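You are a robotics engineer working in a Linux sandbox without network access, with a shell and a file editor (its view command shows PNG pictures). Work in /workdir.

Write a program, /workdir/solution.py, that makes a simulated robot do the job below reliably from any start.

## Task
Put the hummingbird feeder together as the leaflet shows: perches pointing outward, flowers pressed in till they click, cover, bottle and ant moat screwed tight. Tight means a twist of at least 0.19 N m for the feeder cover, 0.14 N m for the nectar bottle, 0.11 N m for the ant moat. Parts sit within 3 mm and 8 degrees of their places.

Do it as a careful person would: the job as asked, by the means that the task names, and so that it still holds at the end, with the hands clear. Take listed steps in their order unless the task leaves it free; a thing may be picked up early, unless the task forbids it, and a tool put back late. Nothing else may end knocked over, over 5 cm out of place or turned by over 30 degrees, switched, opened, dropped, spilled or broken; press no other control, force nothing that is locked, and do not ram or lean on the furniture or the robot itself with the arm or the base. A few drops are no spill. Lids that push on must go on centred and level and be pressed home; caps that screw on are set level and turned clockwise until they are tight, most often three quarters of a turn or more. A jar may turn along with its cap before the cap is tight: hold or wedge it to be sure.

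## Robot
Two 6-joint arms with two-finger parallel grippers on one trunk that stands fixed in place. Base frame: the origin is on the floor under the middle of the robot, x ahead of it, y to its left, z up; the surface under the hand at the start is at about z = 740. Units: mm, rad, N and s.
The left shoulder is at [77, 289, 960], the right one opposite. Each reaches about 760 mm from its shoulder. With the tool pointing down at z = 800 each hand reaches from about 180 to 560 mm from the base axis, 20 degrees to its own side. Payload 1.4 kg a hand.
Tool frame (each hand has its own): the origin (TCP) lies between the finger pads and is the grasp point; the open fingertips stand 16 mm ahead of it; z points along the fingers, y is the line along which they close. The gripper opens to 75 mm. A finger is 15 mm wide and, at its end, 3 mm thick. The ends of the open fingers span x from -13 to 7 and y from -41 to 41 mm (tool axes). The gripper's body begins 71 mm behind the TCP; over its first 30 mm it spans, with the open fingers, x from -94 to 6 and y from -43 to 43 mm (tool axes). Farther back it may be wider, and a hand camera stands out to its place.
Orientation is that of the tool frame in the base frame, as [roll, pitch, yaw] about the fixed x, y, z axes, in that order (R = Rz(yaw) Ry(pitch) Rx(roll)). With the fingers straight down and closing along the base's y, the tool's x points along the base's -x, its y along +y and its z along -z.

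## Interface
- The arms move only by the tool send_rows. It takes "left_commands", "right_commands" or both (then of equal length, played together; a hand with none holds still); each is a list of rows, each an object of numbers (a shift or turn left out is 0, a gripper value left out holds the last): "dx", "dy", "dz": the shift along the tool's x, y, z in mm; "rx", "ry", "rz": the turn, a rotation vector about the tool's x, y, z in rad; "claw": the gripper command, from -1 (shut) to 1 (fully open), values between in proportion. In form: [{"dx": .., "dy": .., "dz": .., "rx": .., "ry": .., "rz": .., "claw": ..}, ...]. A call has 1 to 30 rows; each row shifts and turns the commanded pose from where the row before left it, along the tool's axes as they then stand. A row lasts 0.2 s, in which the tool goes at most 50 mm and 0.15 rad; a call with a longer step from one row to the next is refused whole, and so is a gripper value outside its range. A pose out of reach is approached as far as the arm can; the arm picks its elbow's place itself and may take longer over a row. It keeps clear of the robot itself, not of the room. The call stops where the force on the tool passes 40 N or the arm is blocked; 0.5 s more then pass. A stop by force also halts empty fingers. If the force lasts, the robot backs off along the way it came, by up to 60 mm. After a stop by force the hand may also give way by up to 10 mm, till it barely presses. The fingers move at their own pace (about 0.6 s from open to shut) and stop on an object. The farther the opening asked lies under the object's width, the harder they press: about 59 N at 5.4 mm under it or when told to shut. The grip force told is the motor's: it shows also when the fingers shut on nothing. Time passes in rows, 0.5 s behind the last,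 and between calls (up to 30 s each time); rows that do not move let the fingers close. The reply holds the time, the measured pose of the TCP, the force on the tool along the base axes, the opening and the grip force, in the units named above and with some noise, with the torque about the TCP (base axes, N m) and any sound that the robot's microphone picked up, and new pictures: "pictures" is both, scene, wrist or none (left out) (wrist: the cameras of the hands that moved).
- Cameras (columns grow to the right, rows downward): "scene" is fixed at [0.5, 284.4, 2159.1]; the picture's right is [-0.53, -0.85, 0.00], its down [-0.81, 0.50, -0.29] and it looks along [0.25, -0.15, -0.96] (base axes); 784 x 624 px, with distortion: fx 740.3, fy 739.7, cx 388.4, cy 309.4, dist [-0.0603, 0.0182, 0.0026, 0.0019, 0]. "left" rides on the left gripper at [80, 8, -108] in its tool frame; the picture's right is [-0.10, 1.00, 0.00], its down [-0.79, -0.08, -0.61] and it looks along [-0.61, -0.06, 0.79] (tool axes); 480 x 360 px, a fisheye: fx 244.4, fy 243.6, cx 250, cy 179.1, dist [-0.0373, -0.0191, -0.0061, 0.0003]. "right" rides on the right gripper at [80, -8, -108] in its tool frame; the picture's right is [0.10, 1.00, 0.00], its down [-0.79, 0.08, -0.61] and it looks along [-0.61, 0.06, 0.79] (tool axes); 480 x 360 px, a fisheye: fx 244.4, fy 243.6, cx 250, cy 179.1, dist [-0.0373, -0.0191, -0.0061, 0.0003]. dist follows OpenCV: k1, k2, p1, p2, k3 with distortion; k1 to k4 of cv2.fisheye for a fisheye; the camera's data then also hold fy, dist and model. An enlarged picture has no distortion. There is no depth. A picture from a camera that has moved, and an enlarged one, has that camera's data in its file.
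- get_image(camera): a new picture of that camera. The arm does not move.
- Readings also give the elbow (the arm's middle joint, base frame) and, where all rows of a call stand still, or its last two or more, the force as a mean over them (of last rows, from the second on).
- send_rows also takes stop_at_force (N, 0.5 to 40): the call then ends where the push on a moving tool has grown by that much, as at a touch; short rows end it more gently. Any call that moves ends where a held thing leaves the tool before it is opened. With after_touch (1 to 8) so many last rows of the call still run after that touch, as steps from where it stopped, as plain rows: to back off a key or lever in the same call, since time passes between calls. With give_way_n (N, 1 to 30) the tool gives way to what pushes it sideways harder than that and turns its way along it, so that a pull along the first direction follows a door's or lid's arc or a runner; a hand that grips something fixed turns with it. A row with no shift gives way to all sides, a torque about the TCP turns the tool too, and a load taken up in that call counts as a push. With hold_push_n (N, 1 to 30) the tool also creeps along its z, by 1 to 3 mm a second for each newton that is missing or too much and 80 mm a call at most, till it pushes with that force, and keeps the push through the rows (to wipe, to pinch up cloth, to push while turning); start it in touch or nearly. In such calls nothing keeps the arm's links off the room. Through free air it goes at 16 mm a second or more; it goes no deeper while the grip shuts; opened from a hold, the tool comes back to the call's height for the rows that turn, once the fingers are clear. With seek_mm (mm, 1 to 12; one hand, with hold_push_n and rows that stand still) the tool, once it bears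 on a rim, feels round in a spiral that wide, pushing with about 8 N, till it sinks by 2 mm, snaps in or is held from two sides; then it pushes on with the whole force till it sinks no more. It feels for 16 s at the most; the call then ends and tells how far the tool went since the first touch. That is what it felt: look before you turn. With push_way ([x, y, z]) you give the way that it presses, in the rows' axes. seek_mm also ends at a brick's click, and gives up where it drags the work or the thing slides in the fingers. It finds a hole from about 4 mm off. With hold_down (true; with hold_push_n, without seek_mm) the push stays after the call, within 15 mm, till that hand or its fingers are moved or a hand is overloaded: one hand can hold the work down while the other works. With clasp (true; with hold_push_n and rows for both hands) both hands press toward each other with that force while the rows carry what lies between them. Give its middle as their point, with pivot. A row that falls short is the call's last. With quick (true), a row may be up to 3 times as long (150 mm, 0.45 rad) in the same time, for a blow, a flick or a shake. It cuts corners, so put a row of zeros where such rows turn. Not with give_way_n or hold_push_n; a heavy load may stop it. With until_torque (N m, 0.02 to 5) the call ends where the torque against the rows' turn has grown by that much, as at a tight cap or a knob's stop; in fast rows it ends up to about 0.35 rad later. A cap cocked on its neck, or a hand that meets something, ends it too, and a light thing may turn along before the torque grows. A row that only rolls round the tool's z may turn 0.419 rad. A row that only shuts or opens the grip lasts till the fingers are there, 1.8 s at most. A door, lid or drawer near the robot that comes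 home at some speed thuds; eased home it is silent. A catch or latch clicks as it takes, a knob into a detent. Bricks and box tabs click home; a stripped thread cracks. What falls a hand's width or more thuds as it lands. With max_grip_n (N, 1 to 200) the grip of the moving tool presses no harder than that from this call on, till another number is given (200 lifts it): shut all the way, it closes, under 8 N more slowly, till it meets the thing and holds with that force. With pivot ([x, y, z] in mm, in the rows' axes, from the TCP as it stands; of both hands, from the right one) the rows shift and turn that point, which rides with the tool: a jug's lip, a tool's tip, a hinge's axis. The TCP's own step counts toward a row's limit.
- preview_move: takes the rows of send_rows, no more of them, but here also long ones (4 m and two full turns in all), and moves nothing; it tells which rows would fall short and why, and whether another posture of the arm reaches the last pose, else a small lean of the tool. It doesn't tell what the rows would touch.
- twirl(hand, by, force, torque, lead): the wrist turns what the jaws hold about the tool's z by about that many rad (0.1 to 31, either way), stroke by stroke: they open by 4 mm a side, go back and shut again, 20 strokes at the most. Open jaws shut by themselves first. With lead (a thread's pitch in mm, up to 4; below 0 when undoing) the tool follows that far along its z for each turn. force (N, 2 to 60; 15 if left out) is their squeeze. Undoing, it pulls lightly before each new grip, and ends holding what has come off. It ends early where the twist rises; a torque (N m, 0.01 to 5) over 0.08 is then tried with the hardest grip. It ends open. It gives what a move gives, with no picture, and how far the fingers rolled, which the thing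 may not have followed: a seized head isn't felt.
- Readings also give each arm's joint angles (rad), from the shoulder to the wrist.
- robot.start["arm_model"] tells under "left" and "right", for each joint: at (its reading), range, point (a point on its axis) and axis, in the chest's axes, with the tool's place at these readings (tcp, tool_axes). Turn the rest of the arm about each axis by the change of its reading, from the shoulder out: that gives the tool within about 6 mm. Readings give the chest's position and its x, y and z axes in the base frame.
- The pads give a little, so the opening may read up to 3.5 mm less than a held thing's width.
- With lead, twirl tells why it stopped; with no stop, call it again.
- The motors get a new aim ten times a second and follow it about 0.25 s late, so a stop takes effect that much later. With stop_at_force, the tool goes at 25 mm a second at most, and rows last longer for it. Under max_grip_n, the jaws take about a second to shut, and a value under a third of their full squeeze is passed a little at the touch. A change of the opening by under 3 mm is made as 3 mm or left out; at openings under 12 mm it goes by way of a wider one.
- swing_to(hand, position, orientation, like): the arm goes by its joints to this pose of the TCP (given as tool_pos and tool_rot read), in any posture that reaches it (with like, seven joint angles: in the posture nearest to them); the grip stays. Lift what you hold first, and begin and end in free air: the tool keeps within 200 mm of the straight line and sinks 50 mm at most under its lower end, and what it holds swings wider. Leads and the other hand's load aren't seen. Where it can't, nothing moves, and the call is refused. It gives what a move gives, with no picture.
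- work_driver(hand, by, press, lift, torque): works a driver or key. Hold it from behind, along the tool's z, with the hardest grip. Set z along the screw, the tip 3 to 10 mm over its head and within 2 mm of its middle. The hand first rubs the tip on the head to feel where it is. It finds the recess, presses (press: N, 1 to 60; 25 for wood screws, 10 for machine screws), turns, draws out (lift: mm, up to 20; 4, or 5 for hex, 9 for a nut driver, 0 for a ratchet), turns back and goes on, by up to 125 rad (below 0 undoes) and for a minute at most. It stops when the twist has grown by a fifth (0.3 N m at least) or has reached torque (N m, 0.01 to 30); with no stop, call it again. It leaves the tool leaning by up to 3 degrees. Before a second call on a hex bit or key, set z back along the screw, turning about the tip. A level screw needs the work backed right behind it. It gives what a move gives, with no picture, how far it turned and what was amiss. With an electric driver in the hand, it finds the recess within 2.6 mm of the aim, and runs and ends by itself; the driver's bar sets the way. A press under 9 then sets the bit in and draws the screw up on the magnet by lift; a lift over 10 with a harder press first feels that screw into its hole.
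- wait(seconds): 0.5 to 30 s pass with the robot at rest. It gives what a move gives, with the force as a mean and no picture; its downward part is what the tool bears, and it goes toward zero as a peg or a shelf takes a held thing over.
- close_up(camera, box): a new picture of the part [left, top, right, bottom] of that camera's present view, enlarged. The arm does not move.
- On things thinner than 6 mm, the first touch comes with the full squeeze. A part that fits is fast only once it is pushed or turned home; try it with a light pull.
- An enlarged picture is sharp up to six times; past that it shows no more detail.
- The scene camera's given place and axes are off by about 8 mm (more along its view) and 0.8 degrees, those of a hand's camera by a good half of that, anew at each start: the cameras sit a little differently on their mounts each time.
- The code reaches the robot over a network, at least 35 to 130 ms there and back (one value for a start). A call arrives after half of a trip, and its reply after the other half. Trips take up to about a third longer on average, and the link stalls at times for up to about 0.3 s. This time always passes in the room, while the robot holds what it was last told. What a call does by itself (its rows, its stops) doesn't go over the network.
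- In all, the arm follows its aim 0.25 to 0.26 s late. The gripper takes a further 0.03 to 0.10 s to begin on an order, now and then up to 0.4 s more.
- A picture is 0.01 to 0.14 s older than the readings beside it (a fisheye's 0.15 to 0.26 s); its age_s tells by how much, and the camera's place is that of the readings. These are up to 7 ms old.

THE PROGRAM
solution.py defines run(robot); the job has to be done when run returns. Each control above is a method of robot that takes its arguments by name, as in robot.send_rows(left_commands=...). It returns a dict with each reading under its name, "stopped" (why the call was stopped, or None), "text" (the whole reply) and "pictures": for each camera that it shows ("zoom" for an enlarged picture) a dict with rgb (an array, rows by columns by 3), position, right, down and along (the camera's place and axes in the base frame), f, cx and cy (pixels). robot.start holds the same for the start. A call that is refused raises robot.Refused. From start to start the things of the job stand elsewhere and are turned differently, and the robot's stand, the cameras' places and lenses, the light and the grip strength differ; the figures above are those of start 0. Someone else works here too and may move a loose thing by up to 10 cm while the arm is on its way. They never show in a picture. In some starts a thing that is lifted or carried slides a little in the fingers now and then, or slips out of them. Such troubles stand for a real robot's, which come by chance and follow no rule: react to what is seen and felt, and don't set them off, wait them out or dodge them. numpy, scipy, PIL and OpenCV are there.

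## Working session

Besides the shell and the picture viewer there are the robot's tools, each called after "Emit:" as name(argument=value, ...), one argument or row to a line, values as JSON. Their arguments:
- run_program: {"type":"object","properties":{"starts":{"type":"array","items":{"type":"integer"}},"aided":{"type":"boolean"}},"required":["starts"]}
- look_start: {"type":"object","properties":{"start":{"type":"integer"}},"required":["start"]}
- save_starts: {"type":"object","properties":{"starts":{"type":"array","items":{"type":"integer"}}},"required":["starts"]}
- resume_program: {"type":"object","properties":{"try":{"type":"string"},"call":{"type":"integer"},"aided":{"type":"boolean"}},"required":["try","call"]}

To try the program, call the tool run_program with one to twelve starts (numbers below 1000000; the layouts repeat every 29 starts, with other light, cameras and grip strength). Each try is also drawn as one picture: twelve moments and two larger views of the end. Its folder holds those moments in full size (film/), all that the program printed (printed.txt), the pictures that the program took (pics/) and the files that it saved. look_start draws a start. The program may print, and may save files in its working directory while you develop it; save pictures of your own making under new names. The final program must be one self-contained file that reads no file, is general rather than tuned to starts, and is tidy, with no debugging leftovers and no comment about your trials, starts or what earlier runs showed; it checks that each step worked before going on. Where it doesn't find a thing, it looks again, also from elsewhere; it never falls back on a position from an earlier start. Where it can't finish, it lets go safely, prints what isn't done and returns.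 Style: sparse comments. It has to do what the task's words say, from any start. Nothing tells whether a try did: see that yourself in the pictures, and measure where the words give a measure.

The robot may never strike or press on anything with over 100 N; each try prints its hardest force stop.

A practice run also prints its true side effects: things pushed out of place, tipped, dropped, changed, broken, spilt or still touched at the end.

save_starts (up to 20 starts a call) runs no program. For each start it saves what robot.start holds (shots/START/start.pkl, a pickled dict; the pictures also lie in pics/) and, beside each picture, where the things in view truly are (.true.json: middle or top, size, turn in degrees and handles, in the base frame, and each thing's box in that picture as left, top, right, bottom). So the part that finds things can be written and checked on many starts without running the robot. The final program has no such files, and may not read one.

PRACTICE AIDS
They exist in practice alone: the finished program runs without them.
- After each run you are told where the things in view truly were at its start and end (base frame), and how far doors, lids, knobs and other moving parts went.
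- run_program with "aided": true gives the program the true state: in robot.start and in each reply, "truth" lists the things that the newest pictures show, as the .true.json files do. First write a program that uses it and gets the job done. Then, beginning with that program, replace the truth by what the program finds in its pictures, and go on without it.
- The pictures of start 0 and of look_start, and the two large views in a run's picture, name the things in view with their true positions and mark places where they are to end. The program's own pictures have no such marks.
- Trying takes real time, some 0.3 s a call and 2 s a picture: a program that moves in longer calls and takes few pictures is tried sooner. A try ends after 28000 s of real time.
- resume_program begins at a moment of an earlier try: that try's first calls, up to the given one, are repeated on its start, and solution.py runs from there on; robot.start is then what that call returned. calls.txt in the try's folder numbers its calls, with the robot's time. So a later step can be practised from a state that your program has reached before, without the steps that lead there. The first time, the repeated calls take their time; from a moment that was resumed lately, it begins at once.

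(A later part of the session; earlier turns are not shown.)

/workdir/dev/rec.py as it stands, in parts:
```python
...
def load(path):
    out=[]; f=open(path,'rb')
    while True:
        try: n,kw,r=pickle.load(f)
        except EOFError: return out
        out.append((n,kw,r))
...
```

View /workdir/pics/m297.png

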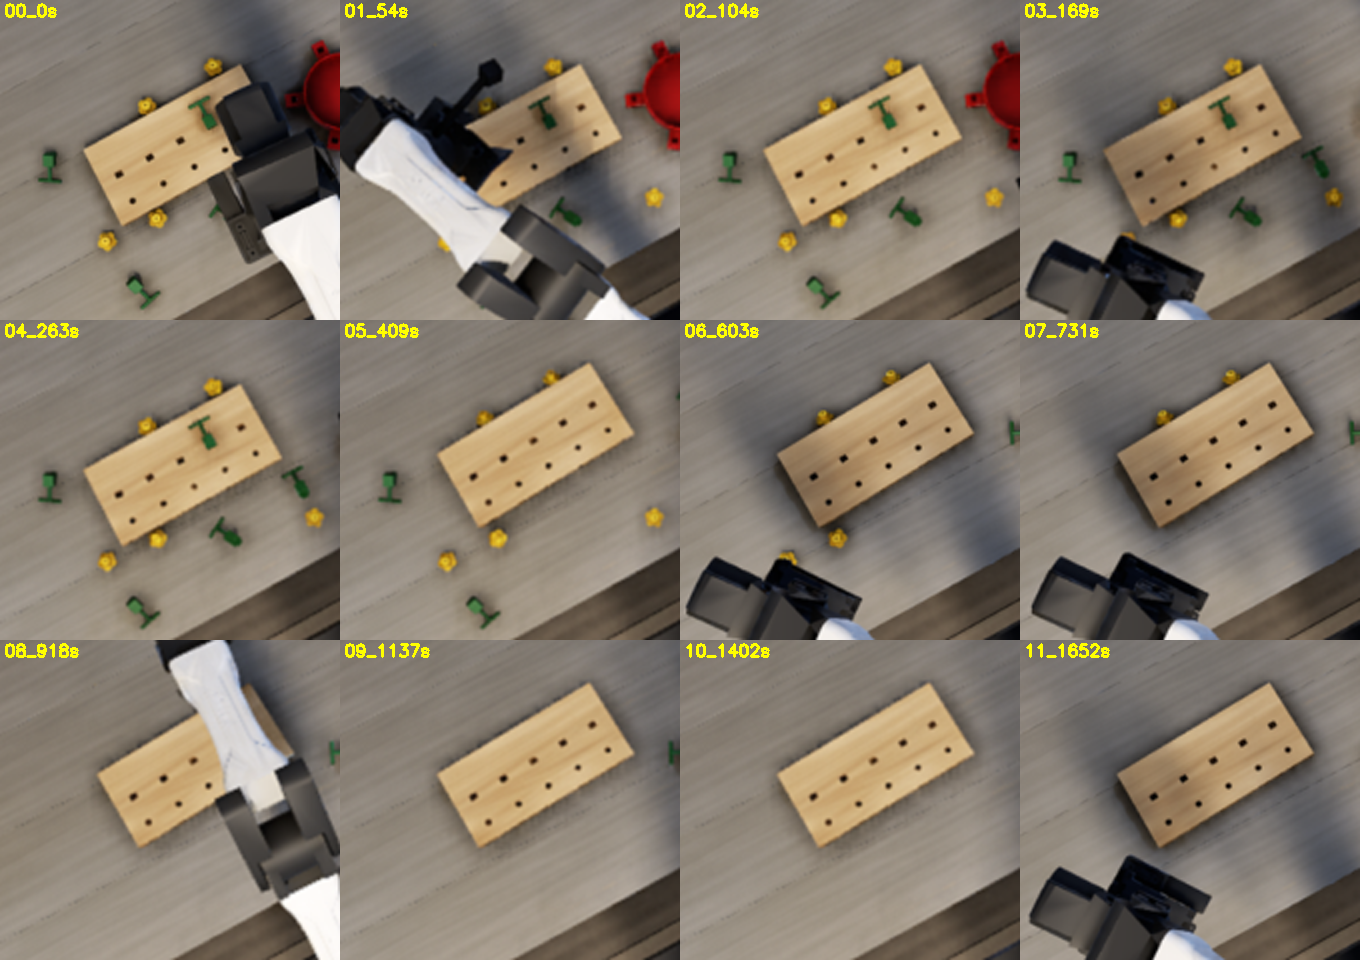

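```bash
cd /workdir/runs/058_start297; awk '$2>255 && $2<415' calls.txt | awk '{printf "%s:%s:%s  ", $1,$2,substr($4,1,5)}'; echo; python - <<'E'
import json,glob,numpy as np
for f in sorted(glob.glob('pics/*.json')):
    n=int(f[5:8])
    if 150<=n<=260:
        d=json.load(open(f)); p=np.array(d['position']);a=np.array(d['along'])
        h=p+a*(750-p[2])/a[2]
        print(f[5:-5],p.round(),h.round()[:2],round(d['f']))
E
ls -d ../*start7 ../*start12 ../*start123 ../*start128 2>/dev/null
```

```text
153:255.8:send_  154:255.8:close  155:258.1:send_  156:260.3:send_  157:261.8:send_  158:263.1:send_  159:264.5:send_  160:265.9:send_  161:266.9:send_  162:266.9:close  163:268.2:close  164:273.2:send_  165:273.3:close  166:273.4:close  167:273.6:close  168:276.0:send_  169:276.1:close  170:278.4:send_  171:280.6:send_  172:282.7:send_  173:284.9:send_  174:285.9:send_  175:287.5:send_  176:287.6:close  177:292.6:send_  178:292.7:close  179:292.8:close  180:295.2:send_  181:295.3:close  182:297.6:send_  183:297.7:close  184:300.1:send_  185:300.1:close  186:302.5:send_  187:302.6:close  188:304.9:send_  189:305.0:close  190:307.3:send_  191:309.3:send_  192:311.1:send_  193:312.9:send_  194:313.9:send_  195:315.6:send_  196:315.7:close  197:315.9:close  198:319.4:send_  199:319.4:close  200:319.6:close  201:322.0:send_  202:322.1:close  203:324.4:send_  204:326.5:send_  205:327.5:send_  206:330.8:send_  207:330.8:close  208:337.7:send_  209:339.1:send_  210:340.5:send_  211:340.6:close  212:341.8:close  213:344.1:send_  214:344.2:close  215:346.6:send_  216:346.6:close  217:349.0:send_  218:349.0:close  219:351.4:send_  220:351.4:close  221:353.8:send_  222:353.9:close  223:356.2:send_  224:357.6:send_  225:357.6:close  226:358.9:close  227:360.4:send_  228:360.5:close  229:361.7:close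  230:364.0:send_  231:364.1:close  232:366.4:send_  233:366.5:close  234:368.8:send_  235:368.9:close  236:371.2:send_  237:373.4:send_  238:375.2:send_  239:376.9:send_  240:377.9:send_  241:379.7:send_  242:379.8:close  243:380.0:close  244:386.9:send_  245:388.3:send_  246:388.4:close  247:390.9:send_  248:390.9:close  249:393.4:send_  250:395.6:send_  251:396.6:send_  252:398.2:send_  253:398.2:close  254:405.2:send_  255:406.8:send_  256:406.8:close  257:407.0:close  258:409.4:send_  259:409.4:close  260:411.8:send_  261:411.9:close  262:414.2:send_  263:414.3:close  
156_zoom [343.  -5. 951.] [369. 130.] 353
158_zoom [346.  -4. 930.] [366. 125.] 316
169_zoom [417. 130. 897.] [323.  45.] 226
172_zoom [339.  -6. 913.] [360. 104.] 279
182_zoom [320. 148. 897.] [364.  37.] 226
184_zoom [339.  -6. 912.] [359. 105.] 279
193_zoom [307.  11. 908.] [378.  90.] 246
194_zoom [307.  11. 908.] [378.  90.] 364
196_zoom [327. 254. 947.] [402. 238.] 994
197_zoom [327. 254. 947.] [402. 238.] 394
198_zoom [327. 254. 947.] [402. 238.] 394
200_zoom [316. 253. 924.] [378. 233.] 903
208_zoom [312. 253. 920.] [374. 235.] 786
210_zoom [329.  65. 908.] [476. 116.] 785
211_zoom [329.  65. 908.] [476. 116.] 633
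214_zoom [334.  61. 890.] [465. 112.] 591
216_zoom [334.  63. 889.] [462. 112.] 594
218_zoom [333.  63. 889.] [461. 112.] 599
220_zoom [335.  63. 891.] [465. 112.] 591
222_zoom [335.  63. 892.] [464. 112.] 596
230_zoom [329.  63. 910.] [476. 116.] 255
231_zoom [329.  63. 910.] [476. 116.] 932
233_zoom [396. 344. 945.] [553. 326.] 968
234_zoom [396. 344. 945.] [553. 326.] 409
236_zoom [399. 339. 911.] [524. 318.] 879
242_zoom [422. 303. 909.] [545. 287.] 786
246_zoom [363.  69. 910.] [288. -45.] 786
247_zoom [363.  69. 910.] [288. -45.] 654
249_zoom [367.  70. 899.] [297. -34.] 646
252_zoom [364.  72. 898.] [296. -35.] 640
254_zoom [364.  72. 898.] [296. -37.] 638
256_zoom [363.  71. 898.] [294. -37.] 636
258_zoom [363.  72. 897.] [295. -36.] 639
../046_start12
../046_start7
../047_start7
../049_start123
../049_start128
```

```bash
cd /workdir/runs/058_start297; python - <<'E'
import cv2, numpy as np, json, glob
t=[]
for f in sorted(glob.glob('pics/*_zoom.png')):
    n=int(f[5:8])
    if 230<=n<=247:
        i=cv2.imread(f); i=cv2.resize(i,(440,330))
        cv2.putText(i,f[5:8],(4,18),0,0.7,(0,255,255),2); t.append(i)
while len(t)%3: t.append(np.zeros_like(t[0]))
cv2.imwrite('/workdir/pics/m297.png',np.vstack([np.hstack(t[k:k+3]) for k in range(0,len(t),3)]))
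print(len(t))
E
sed -n 228,250p calls.txt; cmp /workdir/solution.py /tmp/v058/solution.py && echo same
```

```text
9
228 360.5 s close_up
229 361.7 s close_up
230 364.0 s send_rows
231 364.1 s close_up
232 366.4 s send_rows
233 366.5 s close_up
234 368.8 s send_rows
235 368.9 s close_up
236 371.2 s send_rows
237 373.4 s send_rows
238 375.2 s send_rows
239 376.9 s send_rows
240 377.9 s send_rows
241 379.7 s send_rows
242 379.8 s close_up
243 380.0 s close_up
244 386.9 s send_rows
245 388.3 s send_rows
246 388.4 s close_up
247 390.9 s send_rows
248 390.9 s close_up
249 393.4 s send_rows
250 395.6 s send_rows
same
```

View /workdir/pics/m297.png

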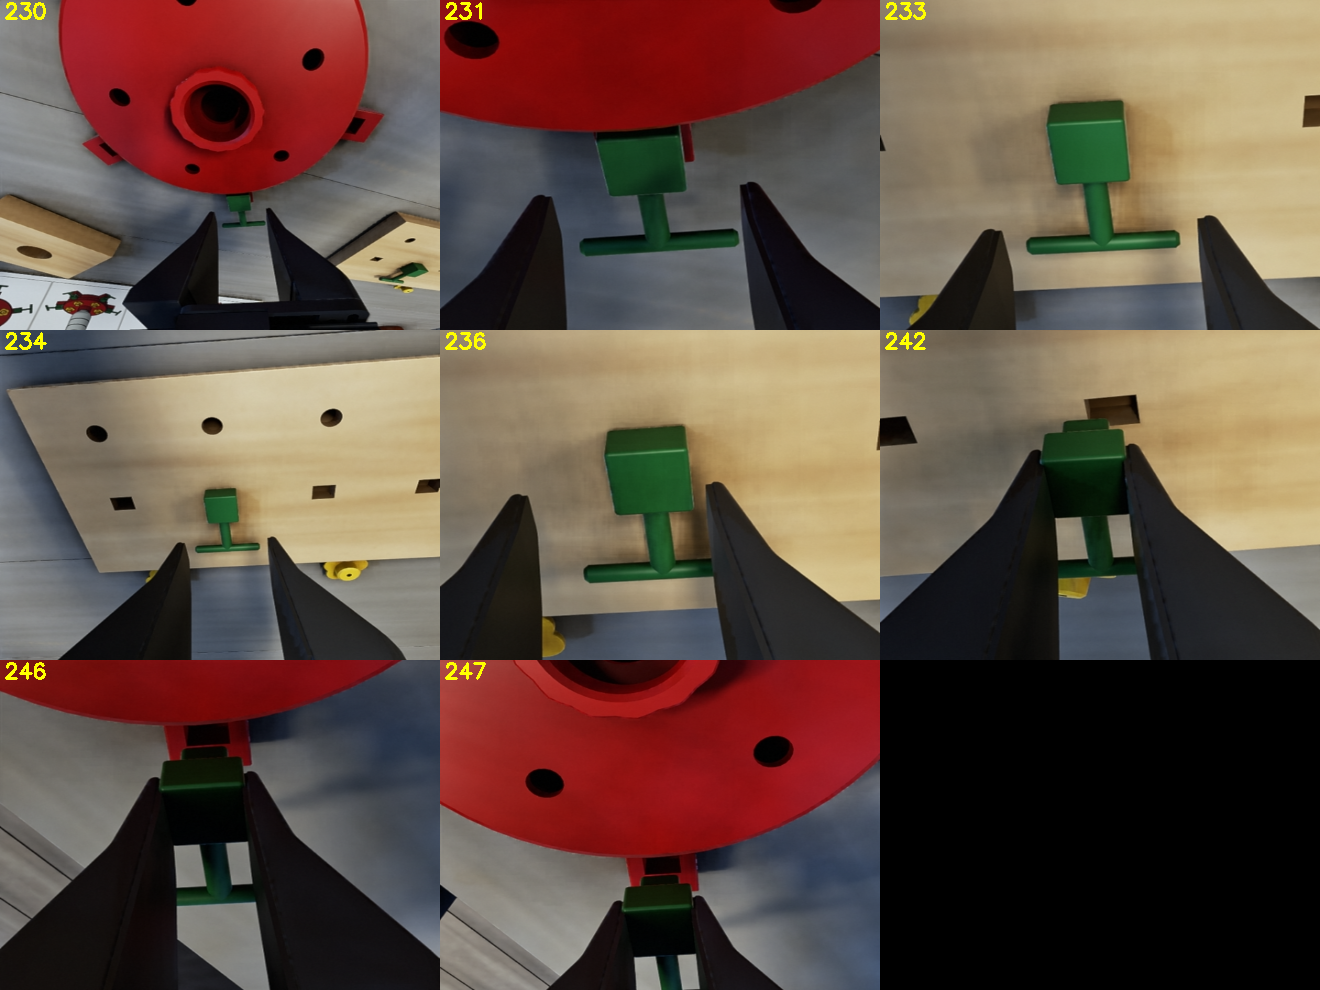

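```bash
cd /workdir/dev; wc -l src/*; cat src/h_job*
```

```text
   159 src/a_geometry.py
   162 src/b_shapes.py
   254 src/c_vision.py
   134 src/d_estimate.py
   136 src/e_arm.py
   445 src/f_room.py
   277 src/g_plan.py
   334 src/h_job.py
   485 src/i_feeder.py
  2386 total
# ---------------------------------------------------------------- handling

SQUEEZE = {BASIN: [200], COVER: [200], PERCH: [200], FLOWER: [6, 200], BOTTLE: [30], MOAT: [30]}
TILES = np.array([(x, y, TABLE + 8) for x in (310, 470, 630) for y in range(-550, 551, 220)], float)


class Handler:
    """Finds things, picks them up and puts them down."""

    def __init__(self, robot):
        self.robot, self.room = robot, Room(robot)
        self.planner, self.strayed, self.troubled = Planner(self.room), [], set()

    def missing(self):
        return [thing for thing in self.room.things if not thing.known]

    def park(self, *arms):
        for arm in arms:
            if gap(arm.pose(), self.room.home(arm))[0] > 20:
                self.room.travel(arm, self.room.home(arm))

    def view(self, arm, points, distances, rate, *without, **options):
        """Takes the camera to a free viewpoint with little in its way that rates low by its angles and offset."""
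        room, place = self.room, points.mean(0)
        unseen = 110 if room.bottle in room.known() else 260 if room.bottle.known else 210
        poses = room.viewpoints(arm, place, distances, TABLE + (unseen if self.missing() else 70), **options)
        costs = rate(arm.solve(poses)[0], (poses @ arm.camera.local)[:, :3, 3] - place)
        costs += 200 * room.hidden(arm, poses, points, *without) + 1000 * self.planner.failed(arm, poses)
        obstacles, load = room.obstacles(arm), arm.load and (arm.load.shape, arm.load.local)
        free = (pose for pose in poses[np.argsort(costs)[:np.isfinite(costs).sum()]]
                if room.clearance(arm, pose, arm.opening, obstacles, load, 50) > 40)
        for pose in itertools.islice(free, 8):
            with contextlib.suppress(NoWay):
                self.planner.tried = arm, pose
                room.travel(arm, pose)
                return True

    def views(self, count, arm, points, distances, *without, **options):
        """Yields at near and steep viewpoints that show points from different sides."""
        sides = []

        def rate(angles, offsets):
            likeness = np.max([unit(offsets) @ side for side in sides] + [np.full(len(offsets), 0.4)], 0)
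            ease = 0.2 * norm(angles[:, 3:]) + 0.2 * norm(offsets) - 100 * unit(offsets)[:, 2]
            return np.where(likeness < 0.95, ease + 250 * likeness, np.inf)

        while len(sides) < count and self.view(arm, points, distances, rate, *without, **options):
            sides.append(unit(arm.camera.pose()[:3, 3] - points.mean(0)))
            yield

    def survey(self):
        room = self.room
        blind = [arm for arm in room.arms if not room.find_fingers(arm)]
        self.park(*room.arms)
        room.scan(room.scene, self.missing())
        self.search([room.basin, room.cover, room.board, room.bottle])
        for arm in room.arms:
            self.park(room.other(arm))
            self.calibrate(arm, arm in blind)
        self.park(*room.arms)
        self.search(self.missing())
        room.footprints = [thing.corners() for thing in room.known()]

    def calibrate(self, arm, blind):
        """Looks at the large things from postures that differ most, which shows the arm's errors."""
        room, postures = self.room, [arm.solve(arm.pose())[0]]
        blind = blind and not room.find_fingers(arm)
        marks = sorted((thing for thing in room.known() if thing.shape in FLAT[:3]),
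                       key=lambda thing: norm(thing.middle() - arm.shoulder[:3, 3]))

        def rate(angles, _):
            return -np.min([norm(angles - posture) for posture in postures], 0)

        for mark in [*marks[:2], room.basin, *marks[:2]]:
            if mark.known and self.view(arm, mark.middle()[None], (240, 310, 380), rate, mark):
                postures.append(arm.solve(arm.pose())[0])
                blind = blind and not room.find_fingers(arm)
                if room.look(arm, mark) is False:
                    self.lose(mark)
                if self.missing():
                    room.scan(arm.camera, self.missing(), limit=1)

    def lose(self, thing):
        if self.room.holder(thing):
            self.room.holder(thing).load = None
        thing.hang(None, thing.pose(), np.eye(6))
        thing.known = thing.fitted = False
        self.strayed.append(thing)

    def leads(self, lost):
        """Places where lost things may be, the likeliest first."""
        shapes, last = [thing.shape for thing in lost], lost[0].middle()
        twins = [thing.middle() for thing in self.room.known() if thing.shape in shapes]
        hints = [(place, score) for shape, place, score in self.room.hints
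                 if shape in shapes and all(norm(place - twin) > 30 for twin in twins)]
        hints += [(last, 0)] * bool(last[2] > 500)
        hints.sort(key=lambda hint: norm(hint[0] - last) - 2000 * max(hint[1] - 0.55, 0))
        return [place for place, _ in hints]

    def search(self, things, lenience=0.0):
        """Looks for lost things with the hands' cameras where they are, from above, and then from place to place."""
        room, tiles, visited = self.room, list(TILES), []

        def lost():
            return [thing for thing in things if not thing.known]

        def visit(place, count, distances):
            arm = room.arms[int(place[1] < 0)]
            self.park(room.other(arm))
            for _ in self.views(count, arm, place + box((-8, 8), (-8, 8), [0]), distances):
                room.scan(arm.camera, lost() if lenience else self.missing(), lenience)
                if not lost():
                    return

        for arm in room.arms:
            if lost() and gap(arm.pose(), room.home(arm))[0] > 20:
                room.scan(arm.camera, lost())
        if lost():
            self.park(*room.arms)
            room.scan(room.scene, self.missing())
        while lost() and tiles:
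            hints = [place for place in self.leads(lost()) if all(norm(place - spot) > 45 for spot in visited)]
            if hints and len(visited) < 6:
                visited.append(hints[0])
                visit(visited[-1], 2, (220, 280, 350, 420))
            else:
                tiles.sort(key=lambda place: norm(place - lost()[0].middle()))
                visit(tiles.pop(0), 1, (280, 350, 420))
                if len(tiles) % 6 == 0:
                    room.discover(room.snap(room.scene), lost())
        room.hints = []

    def sight(self, arm, thing, *focus):
        seen = self.room.look(arm, thing, *focus)
        if seen is False and (thing is not arm.load or not arm.holds()):
            self.lose(thing)
            raise Setback(f'the {thing.shape.name} is not where it was')
        return seen

    def nearest_arm(self, place):
        """The arm nearest to a place, with the other out of its way."""
        arm = min(self.room.arms, key=lambda arm: norm(arm.shoulder[:3, 3] - place))
        self.park(self.room.other(arm))
        return arm

    def examine(self, thing):
        arm = self.nearest_arm(thing.middle())
        for _ in self.views(2, arm, thing.middle()[None], (190, 240, 300), thing):
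            self.sight(arm, thing)
            self.room.look_around(arm, thing)

    def close_on(self, arm, thing, grip):
        arm.hold = grip
        for force in SQUEEZE[thing.shape]:
            arm.grip(0, force)
            print('   gripped', self.robot.n, thing.shape.name, arm.opening, grip.width, round(grip.cost, 1), arm.reply[arm.side + '_wrist_force'])  # DEV
            if grip.kind == 'rough':
                grip.width = max(arm.opening, 8)
            if not arm.holds():
                raise Setback(f'the grip on the {thing.shape.name} failed')

    def grasp(self, arm, thing, grip, tool):
        """Closes a hand on a thing, unless it turns out to lie otherwise than was planned for."""
        room, planned, root = self.room, thing.pose(), self.room.root(thing)
        hold = inverse(planned) @ tool

        def aim():
            self.sight(arm, root)
            return renewed()

        def renewed():
            pose = thing.shape.nearest(thing.pose(), planned) @ hold
            floor = max(TABLE, thing.corners()[:, 2].min())
            return shift(z=max(0, floor + 1 - moved(pose, gripper(grip.opening).hull)[:, 2].min())) @ pose

        def as_planned():
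            return alike(planned, thing.shape.nearest(thing.pose(), planned))

        def spare(pose):
            return room.clearance(arm, pose, grip.opening, room.obstacles(arm, thing))

        self.park(room.other(arm))
        self.planner.tried, least = (arm, tool), min(spare(tool), 1.5) - 1.3
        room.travel(arm, tool @ shift(z=-50), grip.opening)
        for back in (22, 0):
            goal = aim()
            if back and root is thing:
                room.look_around(arm, thing)
                goal = renewed()
            if not as_planned() or spare(goal) < least or arm.solve(goal)[1] < 1:
                print('   replan', self.robot.n, as_planned(), spare(goal), least)  # DEV
                return False
            miss = arm.approach(goal @ shift(z=-back), goal @ shift(z=-back - 12), 0.9, 1 if back else 4,
                                aim if thing.shape is FLOWER and not back else None)
        if not as_planned():
            return False
        if miss > (3 if thing.shape in HANDLES else 5):
            raise Setback(f'the hand did not get to the {thing.shape.name}')
        print('   aimed', self.robot.n, untwist(inverse(arm.pose()) @ thing.shape.nearest(thing.pose(), planned) @ hold))  # DEV
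        self.close_on(arm, thing, grip)
        aside = untwist(inverse(arm.pose()) @ thing.shape.nearest(thing.pose(), planned) @ hold)[1]
        root.local = shift(*(-aside * arm.pose()[:3, 1])) @ root.local
        return True

    def way_out(self, thing):
        """Shifts that lift a thing; if it lies under another, they draw it out first."""
        room = self.room
        points = np.vstack([moved(other.pose(), other.shape.surface)
                            for other in room.known(thing, room.basin, room.cover)])
        points = points[points[:, 2] > thing.corners()[:, 2].min() + 2]

        def spare(way):
            near = moved(inverse(way @ thing.pose()), points)
            return min(piece.distance(near, 3) for piece in thing.shape.pieces)

        least = min(spare(np.eye(4)), 2) - 1
        for reach, heading in [(0, 0), *itertools.product((15, 30, 45), range(0, 360, 30))]:
            x, y, _ = moved(turn(Z, heading), (reach, 0, 0))
            ways = [shift(x / 2, y / 2, 3), *(shift(x, y, z) for z in (3, 10, 17, 25))]
            if all(spare(way) > least for way in ways):
                return ways if reach else [shift(z=12), shift(z=25)]
        return [shift(z=12), shift(z=25)]

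    def pick(self, arm, thing, grip, tool):
        if self.grasp(arm, thing, grip, tool):
            thing.hang(arm.hand, thing.pose(), variance(1.5, 1.5, 1.5, 4, 4, 4))
            arm.load = thing
            ways = self.way_out(thing)
            print('   way out', ways[-1][:3, 3]) if len(ways) > 2 else 0  # DEV
            arm.go(np.repeat(ways @ arm.pose(), 1 + (len(ways) > 2), 0))
            self.sight(arm, thing)

    def release(self, arm, parent=None, slack=1.0):
        thing = arm.load
        arm.grip(arm.hold.opening)
        thing.hang(parent, thing.pose(), variance(*[slack] * 3, *[2 * slack] * 3))
        arm.load = None

    def set_down(self, arm, tool):
        room, thing = self.room, arm.load
        self.planner.tried = arm, tool
        room.travel(arm, shift(z=20) @ tool)
        held = thing.local
        self.sight(arm, thing)
        if gap(held, thing.local)[1] > 14:
            return
        tips = moved(tool, gripper(arm.hold.opening).hull) - (0, 0, 2.5)
        tool = shift(z=TABLE - np.vstack([moved(tool @ thing.local, thing.shape.corners), tips])[:, 2].min()) @ tool
        arm.approach(shift(z=4) @ tool, shift(z=16) @ tool, 1.5, 2)
        arm.line(shift(z=-1.5) @ tool, 3.0)
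        self.release(arm, slack=3.0)
        if thing.shape in FLAT:
            room.lay(thing, thing.pose(), 4, 4)
        arm.line(arm.pose() @ shift(z=-45))
        self.sight(arm, thing)

    def fetch(self, thing, goals):
        """Gets a thing into a hand that can take it to one of the goals: that arm, and its tool's pose there."""
        if thing in self.troubled and not self.room.holder(thing):
            thing.failures += 1
            self.examine(thing)
        self.troubled.add(thing)
        for _ in range(12):
            moves = self.planner.plan(thing, goals or self.planner.rests(thing))
            arm, grip, take, leave, there = moves[0]
            print(' plan', self.robot.n, thing.shape.name, [(m[0].side, m[1].kind, round(180 - tilt(m[2])), round(180 - tilt(m[3])), m[3][:3, 3].round()) for m in moves])  # DEV
            if arm.load is not thing:
                self.pick(arm, thing, grip, take)
            elif not there:
                self.set_down(arm, leave)
            else:
                self.troubled.discard(thing)
                return arm, leave
        raise Setback(f'the {thing.shape.name} could not be taken the right way round')

    def carry(self, thing, goals=None):
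        """Sets a thing down at one of the goals, or else on any free spot."""
        for _ in range(3):
            self.set_down(*self.fetch(thing, goals))
            if not self.room.holder(thing):
                return
        raise Setback(f'the {thing.shape.name} keeps turning in the hand')

    def empty_hands(self, keep=None):
        for arm in self.room.arms:
            if arm.load not in (None, keep):
                self.carry(arm.load)

    def back_off(self):
        """After a setback: notes what has slipped out, lets go of what is not carried and draws the hands back."""
        self.planner.shun()
        for arm in self.room.arms:
            if arm.load and not arm.holds():
                self.lose(arm.load)
            if not arm.load and arm.hold and arm.opening < arm.hold.opening - 5:
                arm.grip(arm.hold.opening)
            if gap(arm.pose(), self.room.home(arm))[0] > 20:
                ways = [shift(z=30) @ arm.pose()] * bool(arm.load) + [arm.pose() @ shift(z=-back) for back in (40, 20)]
                arm.line(next((way for way in ways if arm.solve(way)[1] > 0), arm.pose()))

    def take_stock(self):
        """Sees from above whether the things that lie on their own are still where they were."""
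        room = self.room
        self.park(*room.arms)
        for thing in [thing for thing in room.known() if not thing.parent and not room.parts(thing)]:
            if room.track(room.zoom(room.scene, thing.corners(), 20), thing) is False:
                print('   stock', self.robot.n, thing.shape.name, thing.middle().round(), room.last)  # DEV
                self.lose(thing)

    def attempt(self, step, *arguments, tries=8):
        trouble = None
        for _ in range(tries):
            try:
                if isinstance(trouble, Bump):
                    self.take_stock()
                return step(*arguments)
            except (Setback, self.robot.Refused, np.linalg.LinAlgError, cv2.error) as error:
                trouble = error
                print('Setback:', trouble)
                print('SETBACK', self.robot.n, trouble)  # DEV
                self.back_off()
        raise Unfinished(trouble)

    def give_up(self):
        """Puts down what the hands hold and draws them back."""
            self.attempt(self.empty_hands, tries=3)
        for arm in self.room.arms:
                if arm.load:
                    arm.line(shift(z=TABLE - arm.load.corners()[:, 2].min()) @ arm.pose(), 5.0, stop_at_force=10)
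                    self.release(arm)
                self.back_off()
                self.attempt(self.park, arm, tries=3)
```

```bash
cd /workdir/dev; cat src/e_arm*
```

```text
# -------------------------------------------------------------------- arms

WOBBLE = variance(0.6, 0.6, 0.6, 0.12, 0.12, 0.12)
RUN_UP = np.array([0.95, 0.8, 0.9, 1.5, 1.0, 2.0])
ROW_KEYS = ('dx', 'dy', 'dz', 'rx', 'ry', 'rz')


class Arm:
    """One arm. Goals are true poses; the readings and commands are off from them."""

    def __init__(self, robot, side, estimate):
        self.robot, self.side, self.estimate = robot, side, estimate
        self.shoulder = shift(60, 300 * SIDE[side], 960)
        self.base = Node(estimate, None, self.shoulder, variance(5, 4, 5, 0.4, 0.7, 0.3))
        self.joints = Joints(estimate, self.base)
        self.flange = Node(estimate, self.joints, np.eye(4), variance(1.5, 1, 1.5, 0.3, 0.3, 0.3))
        self.hand = Node(estimate, self.flange, np.eye(4), WOBBLE)
        data = robot.start['pictures'][side]
        self.camera = Camera(estimate, side, data, self.hand, MOUNT[side], np.zeros((6, 6)))
        self.camera.arm = self
        self.reading = self.load = self.hold = None
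        self.sounds = ''
        self.take(robot.start)

    def take(self, reply):
        self.reply, self.opening = reply, reply[self.side + '_gripper_width']
        self.sounds += ''.join(line for line in reply['text'].splitlines() if line.startswith('heard'))
        rotation = Rotation.from_euler('xyz', reply[self.side + '_tool_rot']).as_matrix()
        reading = frame(rotation, reply[self.side + '_tool_pos'])
        if self.reading is not None:
            distance, angle = gap(self.reading, reading)
            keep = np.exp(-distance / 400 - angle / 60 - 0.15)
            self.hand.local = twist(untwist(self.hand.local) * keep)
            self.estimate.loosen(self.hand, WOBBLE * (1 - keep ** 2), keep)
        self.reading = reading
        self.joints.note(joint_angles(inverse(self.shoulder) @ reading)[0])

    def pose(self):
        return self.hand.pose()

    def solve(self, poses):
        """True joint angles for true tool poses, and the degrees to spare at the tightest limit."""
        angles, stretch = joint_angles(inverse(self.base.local) @ poses @ inverse(self.flange.local @ self.hand.local))
        read = angles - self.joints.errors[:6]
        return angles, np.minimum(np.minimum(read - LOWEST, HIGHEST - read).min(-1), stretch * 0.55)

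    def true_pose(self, angles):
        return self.base.local @ links(angles)[-1] @ self.flange.local @ self.hand.local

    def to_reading(self, pose):
        angles = self.solve(pose)[0]
        return self.shoulder @ links(angles - self.joints.error(angles - self.joints.error(angles)))[-1]

    def send(self, steps, opening=None, **options):
        rows = [dict(zip(ROW_KEYS, map(float, [*step[:3], *np.radians(step[3:])]))) for step in steps]
        if opening is not None:
            rows[max(0, len(rows) - 4)]['claw'] = float(np.clip(opening / 37.5 - 1, -1, 1))
        for first in range(0, len(rows), 30):
            self.take(self.robot.send_rows(**{self.side + '_commands': rows[first:first + 30]}, **options))
            if self.reply['stopped']:
                return self.reply['stopped']
            if 'short by' in self.reply['text'] and not options:
                return 'out of reach'

    def follow(self, path, opening=None, rest=3, **options):
        self.joints.swing(self.solve(np.array([self.pose(), *path]))[0][:, 0])
        readings = [self.reading] + [self.to_reading(pose) for pose in path]
        steps = [untwist(inverse(a) @ b) for a, b in zip(readings, readings[1:])]
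        return self.send(steps + [np.zeros(6)] * rest, opening, **options)

    def straight(self, goal, pace=15.0):
        start = self.pose()
        step = untwist(inverse(start) @ goal)
        count = int(max(norm(step[:3]) / pace, norm(step[3:]) / 5)) + 1
        return [start @ twist(step * (i + 1) / count) for i in range(count)]

    def line(self, goal, pace=15.0, **options):
        return self.follow(self.straight(goal, pace), **options)

    def go(self, path, opening=None, **options):
        stopped = self.follow(path, opening, **options)
        if stopped:
            raise (Bump if self.reply['stopped'] else Setback)(f'the {self.side} arm was stopped: {stopped}')

    def approach(self, goal, start, within=0.8, tries=4, aim=None, aside=(0, 0, 0)):
        """Comes to a pose from start and tells by how much it missed; aim looks and renews the goal.

        Friction leaves the same error after the same run-up, so another run makes up for it.
        Each joint runs up the way it would from start, though the run may begin aside from there.
        """
        first, end = goal, self.solve(goal)[0]
        lead, draws = self.solve(start)[0] - end, np.random.default_rng(0).uniform(-1, 1, (3000, 6))
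        leads = np.maximum(abs(lead) * (1 + draws / 2), RUN_UP * (1 + 2 * draws ** 4))
        leads *= np.sign(np.where(abs(lead) < RUN_UP / 8, draws, lead))
        strays = norm(self.true_pose(end + leads)[:, :3, 3] - start[:3, 3] - aside)
        lead = leads[(strays + 0.5 * norm(leads - lead)).argmin()]
        limits, miss = np.array([LOWEST + 0.3, HIGHEST - 0.3]) + self.joints.error(end), np.zeros(6)
        for count in range(tries):
            end, spare = self.solve(goal @ twist(miss * (0.1 if count < 3 and norm(miss[:3]) > 2 else 0.5)))
            if spare < 0.3:
                raise Setback(f'the {self.side} arm cannot reach so far')
            run = list(self.true_pose(np.clip(end + np.outer([1, 1, 0.7, 0.4, 0.15, 0], lead), *limits)))
            self.go(self.straight(run[0]) + run[1:], rest=2)
            if self.lift() > 14:
                raise Bump(f'the {self.side} hand met something')
            goal = aim() if aim else goal
            miss = untwist(inverse(goal) @ self.pose())
            off = norm(goal[:3, :3] @ miss[:3] * (1, 1, 0.5))
            if off < within * (1 + 0.15 * count) and norm(miss[3:]) < 1.5 or not alike(first, goal):
                break
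        return max(norm(miss[:3]), norm(miss[3:]) / 2)

    def lift(self):
        """The upward force on the tool."""
        return self.reply[self.side + '_wrist_force'][2]

    def down(self):
        """The way to command, in the tool's axes, that truly leads down."""
        way = (inverse(self.reading) @ self.to_reading(shift(z=-10) @ self.pose()))[:3, 3]
        return [float(v) for v in unit(way)]

    def push(self, force, rows=6, **options):
        return self.send([np.zeros(6)] * rows, hold_push_n=force, push_way=self.down(), **options)

    def grip(self, opening, force=200):
        self.send([np.zeros(6)], opening, max_grip_n=force)

    def holds(self):
        return abs(self.opening - self.hold.width) < 4.5

    def body(self, angles=None):
        """Centres of 45 mm balls that fill the arm from the elbow to the wrist."""
        frames = self.joints.frames if angles is None else links(angles)
        spine = np.array([frames[1][:3, 3], frames[2][:3, 3], moved(frames[2], (-60, 0, 60)),
                          frames[3][:3, 3], frames[4][:3, 3]])
        return moved(self.base.local, np.linspace(spine[:-1], spine[1:], 6)[1:].reshape(-1, 3))
```

```bash
cd /workdir/dev; cat src/b_shapes.py; sed -n 1,140p src/f_room.py
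```

```text
# ------------------------------------------------------------------ shapes

def lathe(profile, sides=32, centre=(0, 0)):
    angle = np.arange(sides) * 2 * np.pi / sides
    ring = np.c_[np.cos(angle), np.sin(angle)] * 2 / (1 + np.cos(np.pi / sides))
    return np.vstack([np.c_[centre + radius * ring, np.full(sides, z)] for radius, z in profile])


def box(xs, ys, zs):
    return np.array(list(itertools.product(xs, ys, zs)), float)


def bevelled(xs, ys, zs, bevel):
    bounds = np.array([xs, ys, zs])
    return np.vstack([box(*(bounds + np.outer(inset, (bevel, -bevel)))) for inset in 1 - np.eye(3)])


def rod(start, end, radius, sides=12):
    along = np.subtract(end, start)
    axes = np.linalg.svd(along[None])[2][::-1].T
    axes[:, 2] = unit(along)
    return moved(frame(axes, start), lathe([(radius, 0), (radius, norm(along))], sides))


def fivefold(points):
    return [moved(turn(Z, angle), points) for angle in FIFTHS]


class Convex:
    def __init__(self, corners, colour=None):
        self.corners, self.colour = corners, colour
        self.low, self.high = corners.min(0), corners.max(0)
        self.centre, self.radius = (self.low + self.high) / 2, norm(self.high - self.low) / 2
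        hull = ConvexHull(corners)
        self.faces, self.planes = corners[hull.simplices], np.unique(hull.equations.round(4), axis=0)

    def entry(self, eye, rays):
        """How many of their lengths the rays run before they enter."""
        slope = rays @ self.planes[:, :3].T
        run = -(self.planes[:, :3] @ eye + self.planes[:, 3]) / np.where(slope == 0, 1e-12, slope)
        near, far = np.where(slope < 0, run, -np.inf).max(1), np.where(slope < 0, np.inf, run).min(1)
        return np.where((0 < near) & (near < far), near, np.inf)

    def distance(self, points, limit):
        inside = (points > self.low - limit) & (points < self.high + limit)
        near = points[inside[:, 0] & inside[:, 1] & inside[:, 2]]
        return (near @ self.planes[:, :3].T + self.planes[:, 3]).max(1).min(initial=limit)

    def surface(self, spacing):
        points = [self.corners]
        for face in self.faces:
            count = int(norm(face - np.roll(face, 1, 0)).max() / spacing * 1.5) + 1
            a, b = np.nonzero(np.tri(count + 1))
            points.append(np.c_[count - a, a - b, b] @ face / count)
        points = np.vstack(points)
        return points[np.unique((points / spacing).round(), axis=0, return_index=True)[1]]


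class Shape:
    """Convex pieces, with the dark holes and red rings drawn on them."""

    def __init__(self, name, colour, pieces, holes=(), rings=(), pale=(), folds=1, spacing=3.0, berth=0.0):
        self.name, self.colour, self.holes, self.rings = name, colour, list(holes), rings
        self.symmetries = turn(Z, np.arange(folds) * 360 / folds)
        self.pieces = [Convex(p, colour) for p in pieces] + [Convex(p, 'pale') for p in pale]
        self.corners = np.vstack([piece.corners for piece in self.pieces])
        self.centre = (self.corners.min(0) + self.corners.max(0)) / 2
        self.radius = norm(self.corners - self.centre).max()
        self.hull = self.corners[ConvexHull(self.corners).vertices]
        self.spacing, self.berth, self.core = spacing, berth, max(self.pieces, key=lambda piece: piece.radius)

    def surface(self):
        points = np.vstack([piece.surface(self.spacing) for piece in self.pieces])
        return points + np.sign(points) * (self.berth, self.berth, 0)

    def carrying(self, parts):
        """A copy that includes other shapes, given with their poses on this one and whether their turn is known."""
        whole = copy.copy(self)
        whole.pieces = self.pieces + [Convex(moved(pose, piece.corners), piece.colour)
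                                      for shape, pose, _ in parts for piece in shape.pieces]
        whole.holes = self.holes + [moved(pose, hole) for shape, pose, sure in parts if sure for hole in shape.holes]
        return whole

    def nearest(self, pose, other):
        """Of the poses that look just like pose, the one most like other."""
        twins = pose @ self.symmetries
        return twins[(twins[:, :3, :3] * other[:3, :3]).sum((1, 2)).argmax()]

    def resting(self, pose, place, floor=TABLE):
        """The shape, turned as pose, with its middle over place and its foot on the floor."""
        corners = self.corners @ pose[:3, :3].T
        middle = pose[:2, :3] @ self.centre
        return frame(pose[:3, :3], (*(place[:2] - middle), floor - corners[:, 2].min()))


LUG_RADIUS, LUG_TOP = 74.3, 15.25
PORT_RADIUS, COVER_FACE, SOCKET_TOP = 43.5, 11.9, 29.2
PEG, STEM = 11.73, 8.2
MOAT_RING = [(7.75 * np.cos(a), 0, 56 + 7.75 * np.sin(a)) for a in np.arange(13) * np.pi / 6]

BASIN = Shape('basin', 'red',
              [lathe([(59.3, 3.2), (59.3, 26.6)], 48)] + fivefold(box((54, 87), (-9.75, 9.75), (0, LUG_TOP))),
              fivefold(box((LUG_RADIUS - 4.1, LUG_RADIUS + 4.1), (-5.06, 5.06), [LUG_TOP])), folds=5, spacing=4)
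COVER = Shape('cover', 'red',
              [lathe([(64.2, 0), (64.2, 9.9), (62.2, COVER_FACE)], 48),
               lathe([(18.4, COVER_FACE), (18.4, SOCKET_TOP)])],
              fivefold(lathe([(4.1, COVER_FACE)], 16, (PORT_RADIUS, 0))) + [lathe([(13.3, SOCKET_TOP)], 24)],
              folds=5, spacing=4)
PERCH = Shape('perch', 'green',
              [bevelled((-6.57, 12.03), (-7.8, 7.8), (0, 13.74), 0.63),
               bevelled((-3.62, 3.62), (-4.81, 4.81), (-PEG, 1), 0.69),
               rod((11, 0, 7.88), (35.95, 0, 7.88), 2.68), rod((35.95, -17.63, 7.88), (35.95, 17.63, 7.88), 2.68)],
              spacing=2)
FLOWER = Shape('flower', 'yellow',
               [lathe([(6.82, 0), (6.82, 11.3), (5.55, 12.6)], 20),
                lathe([(2.3, -STEM), (3.76, 1.46 - STEM), (3.76, 0)], 16)]
               + fivefold(lathe([(6.75, 0), (6.75, 2.2), (6.55, 2.7)], 20) * (1.137, 1, 1) + (6.4, 0, 0)),
               [lathe([(1.55, 12.6)], 12)], folds=5, spacing=2)
BOTTLE = Shape('bottle', 'red',
               [lathe([(2.65, 162.6), (2.65, 172.3), (1.9, 173.4)], 12), lathe([(11.8, 158), (11.8, 162.6)], 20)],
               rings=[(27.75, 67.2), (27.75, 95.4), (27.75, 123.4)], folds=72, spacing=5,
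               pale=[lathe([(13, 0), (13, 23.8)]),
                     lathe([(13, 23.8), (23.9, 30.7), (27, 38.6), (27.7, 48.3), (27.7, 146.2), (23.8, 154.3),
                            (11, 157.9)])])
MOAT = Shape('moat', 'red',
             [lathe([(13.8, 0), (13.8, 12)]), lathe([(20.8, 12), (22.1, 14.7), (22.1, 34.8)]),
              rod((0, 0, 34.8), (0, 0, 48.3), 2.2)]
             + [rod(a, b, 1.72, 6) for a, b in zip(MOAT_RING, MOAT_RING[1:])], folds=2)
BOARD = Shape('board', 'wood', [bevelled((-135, 135), (-65, 65), (0, 20), 1.5)], folds=2, spacing=5, berth=1.0)
BLOCK = Shape('block', 'wood', [bevelled((-50, 50), (-45, 45), (0, 30), 1.5)], [lathe([(13.4, 30)], 24)],
              folds=2, spacing=5, berth=1.0)

# Sections through a finger: z, front x, back x, outer y, inner y.
FINGER = ((16, 4.9, -6.8, 2.5, 0), (15, 5.9, -7.8, 2.7, 0), (-10, 5.4, -27.7, 7.5, 0.5), (-28, 6.3, -45.7, 14.2, 2.1),
          (-42, 6.1, -68, 20.5, 2), (-50, 7, -92, 24, 0), (-64, 7, -92, 24, 0))
MOUNT = {'left': frame(cv2.Rodrigues(np.array([-0.4955, -0.5472, 1.6019]))[0], (79.8, 8, -108.1)),
         'right': frame(cv2.Rodrigues(np.array([-0.5334, -0.4834, 1.4164]))[0], (79.8, -8, -108.8))}


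def fingers(opening, spans=((0, 3), (2, 4), (3, 5), (4, 7)), fullness=0.5):
    return [np.array([(x, side * (opening / 2 + y), z) for z, front, back, outer, inner in FINGER[first:last]
                      for x, y in ((front, inner), (back, inner), (front, outer),
                                   (front - 3 + fullness * (back - front), outer))])
            for side in (1, -1) for first, last in spans]


def pad_depth(points):
    """How far points in the tool's frame lie inside the outline of the finger pads."""
    x, z = points[:, 0], points[:, 2]
    return np.minimum(np.minimum(16 - z, 5.7 - x), 0.78 * x - 0.62 * z + 15.4)


def gripper(opening):
    return gripper_shape(round(opening))


@functools.cache
def gripper_shape(opening):
    body = [box((-97, 12), (-46, 46), (-100, -59)), lathe([(38, -175), (38, -100)], 10, (-44, 0)),
            box((42, 100), (-22, 22), (-132, -101)), box((0, 42), (-14, 14), (-140, -108))]
    return Shape('gripper', 'black', fingers(opening) + body, spacing=20)
# ---------------------------------------------------------------- the room

def turns(tilts, step, spins=(0,), top=360):
    return [turn(Z, yaw) @ turn(Y, lean) @ turn(Z, spin) for lean in tilts
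            for yaw in (np.arange(0, top, step) if lean % 180 else [0]) for spin in spins]


FLAT = (BASIN, COVER, BOARD, BLOCK)
PERCH_REST = 27.0
LIKELY = {BASIN: turns([0], 0, range(0, 72, 6)), COVER: turns([0], 0, range(0, 72, 12)),
          BOARD: turns([0], 0, range(0, 180, 6)), BLOCK: turns([0], 0, range(0, 180, 9)),
          PERCH: [turn(Z, yaw) @ turn(Y, pitch) @ turn(X, roll) for yaw in range(0, 360, 10)
                  for pitch, roll in ((PERCH_REST, 0), (0, 0), (-16, 73), (-16, -73), (5, 180))],
          FLOWER: turns((0, 22, 45, 68, 90, 124, 150, 180), 20, (0, 24, 48)),
          BOTTLE: turns((0, 90), 5), MOAT: turns((0, 80, 100), 12, range(0, 180, 45))}
USUAL_TILT = {BASIN: 0, COVER: 0, BOARD: 0, BLOCK: 0, PERCH: PERCH_REST, FLOWER: 0, BOTTLE: 90, MOAT: 90}
ANY_WAY, ALL_ROUND = turns(range(0, 181, 20), 20, range(0, 360, 24)), turns([0], 0, range(0, 360, 6))
AREAS = {BASIN: (3000, 24000), COVER: (3000, 20000), BOARD: (7000, 48000), BLOCK: (2000, 14000),
         PERCH: (110, 1500), FLOWER: (110, 1200), MOAT: (450, 3600), BOTTLE: (150, 9000)}
SLIDES = np.array([(x, 0, z, 0, pitch, 0) for x, z in ((0, 0), (4, 0), (-4, 0), (0, 4), (0, -4))
                   for pitch in (-12, 0, 12)])
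FLIPS = {shape: shift(z=waist) @ turn(X, 180) @ shift(z=-waist) for shape, waist in ((BOTTLE, 95.4), (FLOWER, 1.3))}
CHEST = Convex(box((0, 171), (-425, 425), (700, 880)))


class Room:
    """What is known of the things on the table, and how to look at them and move among them."""

    def __init__(self, robot):
        self.robot, self.estimate = robot, Estimate()
        self.arms = [Arm(robot, side, self.estimate) for side in SIDE]
        data = robot.start['pictures']['scene']
        self.scene = Camera(self.estimate, 'scene', data, None, given_pose(data), variance(6, 6, 12, 0.7, 0.7, 0.7))
        shapes = [BASIN, COVER, BOARD, BLOCK, BOTTLE, MOAT] + [PERCH] * 5 + [FLOWER] * 5
        self.things = [Thing(self.estimate, shape) for shape in shapes]
        self.footprints, self.hints = [], []
        self.basin, self.cover, self.board, self.block, self.bottle, self.moat = self.things[:6]

    def known(self, *without):
        return [thing for thing in self.things if thing.known and self.root(thing).known and thing not in without]

    def holder(self, thing):
        return next((arm for arm in self.arms if arm.load is thing), None)

    def other(self, arm):
        return self.arms[arm is self.arms[0]]

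    # Pictures

    def snap(self, camera, box=None):
        if box is None:
            data = self.robot.get_image(camera=camera.name)['pictures'][camera.name]
        else:
            data = self.robot.close_up(camera=camera.name, box=box)['pictures']['zoom']
        return Picture(data, camera, camera.balance)

    def zoom(self, camera, points, margin):
        """An enlarged picture that shows these points with a margin around them."""
        lens, seen = camera.lens, moved(inverse(camera.pose()), points)
        pixels, rim_width = lens.pixels(seen), (30 * lens.fisheye, 0)
        low, high = np.clip([pixels.min(0), pixels.max(0)], 0, lens.size)
        scale = lens.focal[0] / norm(seen).mean()
        side = np.clip((high - low).max() + 2 * margin * scale, max(lens.size[0] / 7, 87 * scale), 300)
        corner = np.clip((low + high - side) / 2, rim_width, lens.size - rim_width - side)
        return self.snap(camera, [int(v) for v in (*corner, *(corner + side))])

    def around(self, camera, *without):
        view = inverse(camera.pose())
        return ([(thing.shape, view @ thing.pose()) for thing in self.known(*without)]
                + [(gripper(arm.opening), view @ arm.pose()) for arm in self.arms])

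    def find_fingers(self, arm):
        """Finds where the camera truly sits on its hand, from the open fingers in its picture."""
        shape = Shape('fingers', 'black', fingers(arm.opening, ((0, 3), (2, 4)), 0))
        roots = Shape('roots', 'black', fingers(arm.opening + 1, ((3, 5), (4, 7))))
        picture = self.zoom(arm.camera, moved(arm.pose(), shape.corners[shape.corners[:, 2] > -15]), 22)
        poses = [inverse(MOUNT[arm.side]) @ shift(x, y, z) for x in (-5, 5) for y in (-5, 5) for z in (-5, 5)]
        spread = variance(6, 6, 6, 0.2, 0.2, 0.2)
        best = max((Match(shape, picture, pose, spread, [(roots, pose)], 30) for pose in poses),
                   key=lambda match: match.merit)
        best = Match(shape, picture, frame(poses[0][:3, :3], best.pose[:3, 3]), spread, [(roots, best.pose)], 8)
        print('fingers', arm.side, round(best.score, 2), best.merit, untwist(inverse(best.pose) @ inverse(MOUNT[arm.side])))  # DEV
        if best.score > 0.7:
            arm.camera.local = inverse(best.pose)
        return best.score > 0.7

    def doubt(self, thing, slack):
        """Covariance for a thing that may have been pushed by about slack."""
        if thing.shape in FLAT and thing.parent is None:
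            return variance(slack, slack, 0, 0, 0, slack)
        return variance(slack, slack, slack, 2 * slack, 2 * slack, 2 * slack)

    def root(self, thing):
        return self.root(thing.parent) if isinstance(thing.parent, Thing) else thing

    def parts(self, thing):
        return [part for part in self.things if part is not thing and self.root(part) is thing]

    def accept(self, camera, thing, match):
        helping = bool(camera.arm and self.other(camera.arm).load)
        for slack in (0, 2, 10):
            self.estimate.loosen(self.root(thing), self.doubt(self.root(thing), slack))
            news, surprise = self.estimate.weigh(camera, thing, match, bearing=helping)
            if surprise < 35:
                break
        self.last = surprise, slack, match.score, match.merit  # DEV
        self.estimate.update(*news)

    def track(self, picture, thing, thorough=True):
        """Refines a thing's pose from a picture: True if it shows about where expected, None if it may, else False."""
        pose, _, spread = self.estimate.expect(picture.camera, thing)
        spread = 4 * spread + variance(1, 1, 1, 1, 1, 1)
        scale = picture.focal[0] / norm(pose[:3, 3])
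        reach = np.clip(scale * np.sqrt(np.trace(spread[:3, :3])), 6, 26)
        others = self.around(picture.camera, thing)
        self.last = 'hidden' and 0  # DEV
        if pose[2, 3] < 30 or len(outline(thing.shape, pose, picture, others)[0]) < 22:
            return None
        match = Match(thing.shape, picture, pose, spread, others, reach)
        wide, in_hand = variance(3, 3, 3, 6, 6, 6), thorough and self.holder(thing)
        for good, slides in ((0.78, SLIDES), (0.5, SLIDES * (3, 1, 3, 1, 0.5, 1)),
                             (0.5, SLIDES * (2, 1, 2, 1, 2.2, 1))):
            if in_hand and match.score < good:
                hand = pose @ inverse(thing.local)
                slid = max((Match(thing.shape, picture, hand @ twist(slide) @ thing.local, wide, others, 26)
                            for slide in slides), key=lambda match: match.merit)
                match = slid if slid.score > match.score + 0.1 and slid.merit > match.merit + 6 else match
        if thorough and thing.shape in FLIPS and self.root(thing) is thing:
            flipped = Match(thing.shape, picture, match.pose @ FLIPS[thing.shape], wide, others, 10)
            if flipped.merit > match.merit + 10 and flipped.score > 0.7:
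                print('   flipped', thing.shape.name, match.merit, flipped.merit)  # DEV
                thing.hang(thing.parent, picture.camera.pose() @ flipped.pose, wide)
                match = flipped
        self.last = match.score, match.merit  # DEV
        needed = 0.45 if in_hand else 0.55 if thing.parent else 0.65 if thing.shape.rings else 0.73
        if match.score < needed or match.hits < 22:
            return None if match.score > 0.42 else False
        self.accept(picture.camera, thing, match)
        return True
```

```bash
cd /workdir; grep -l "way out" runs/*/printed.txt | while read f; do echo $f; grep -B3 "way out" $f | cut -c1-170 | grep -v aimed; done | tail -70
```

```text
(no output)
```

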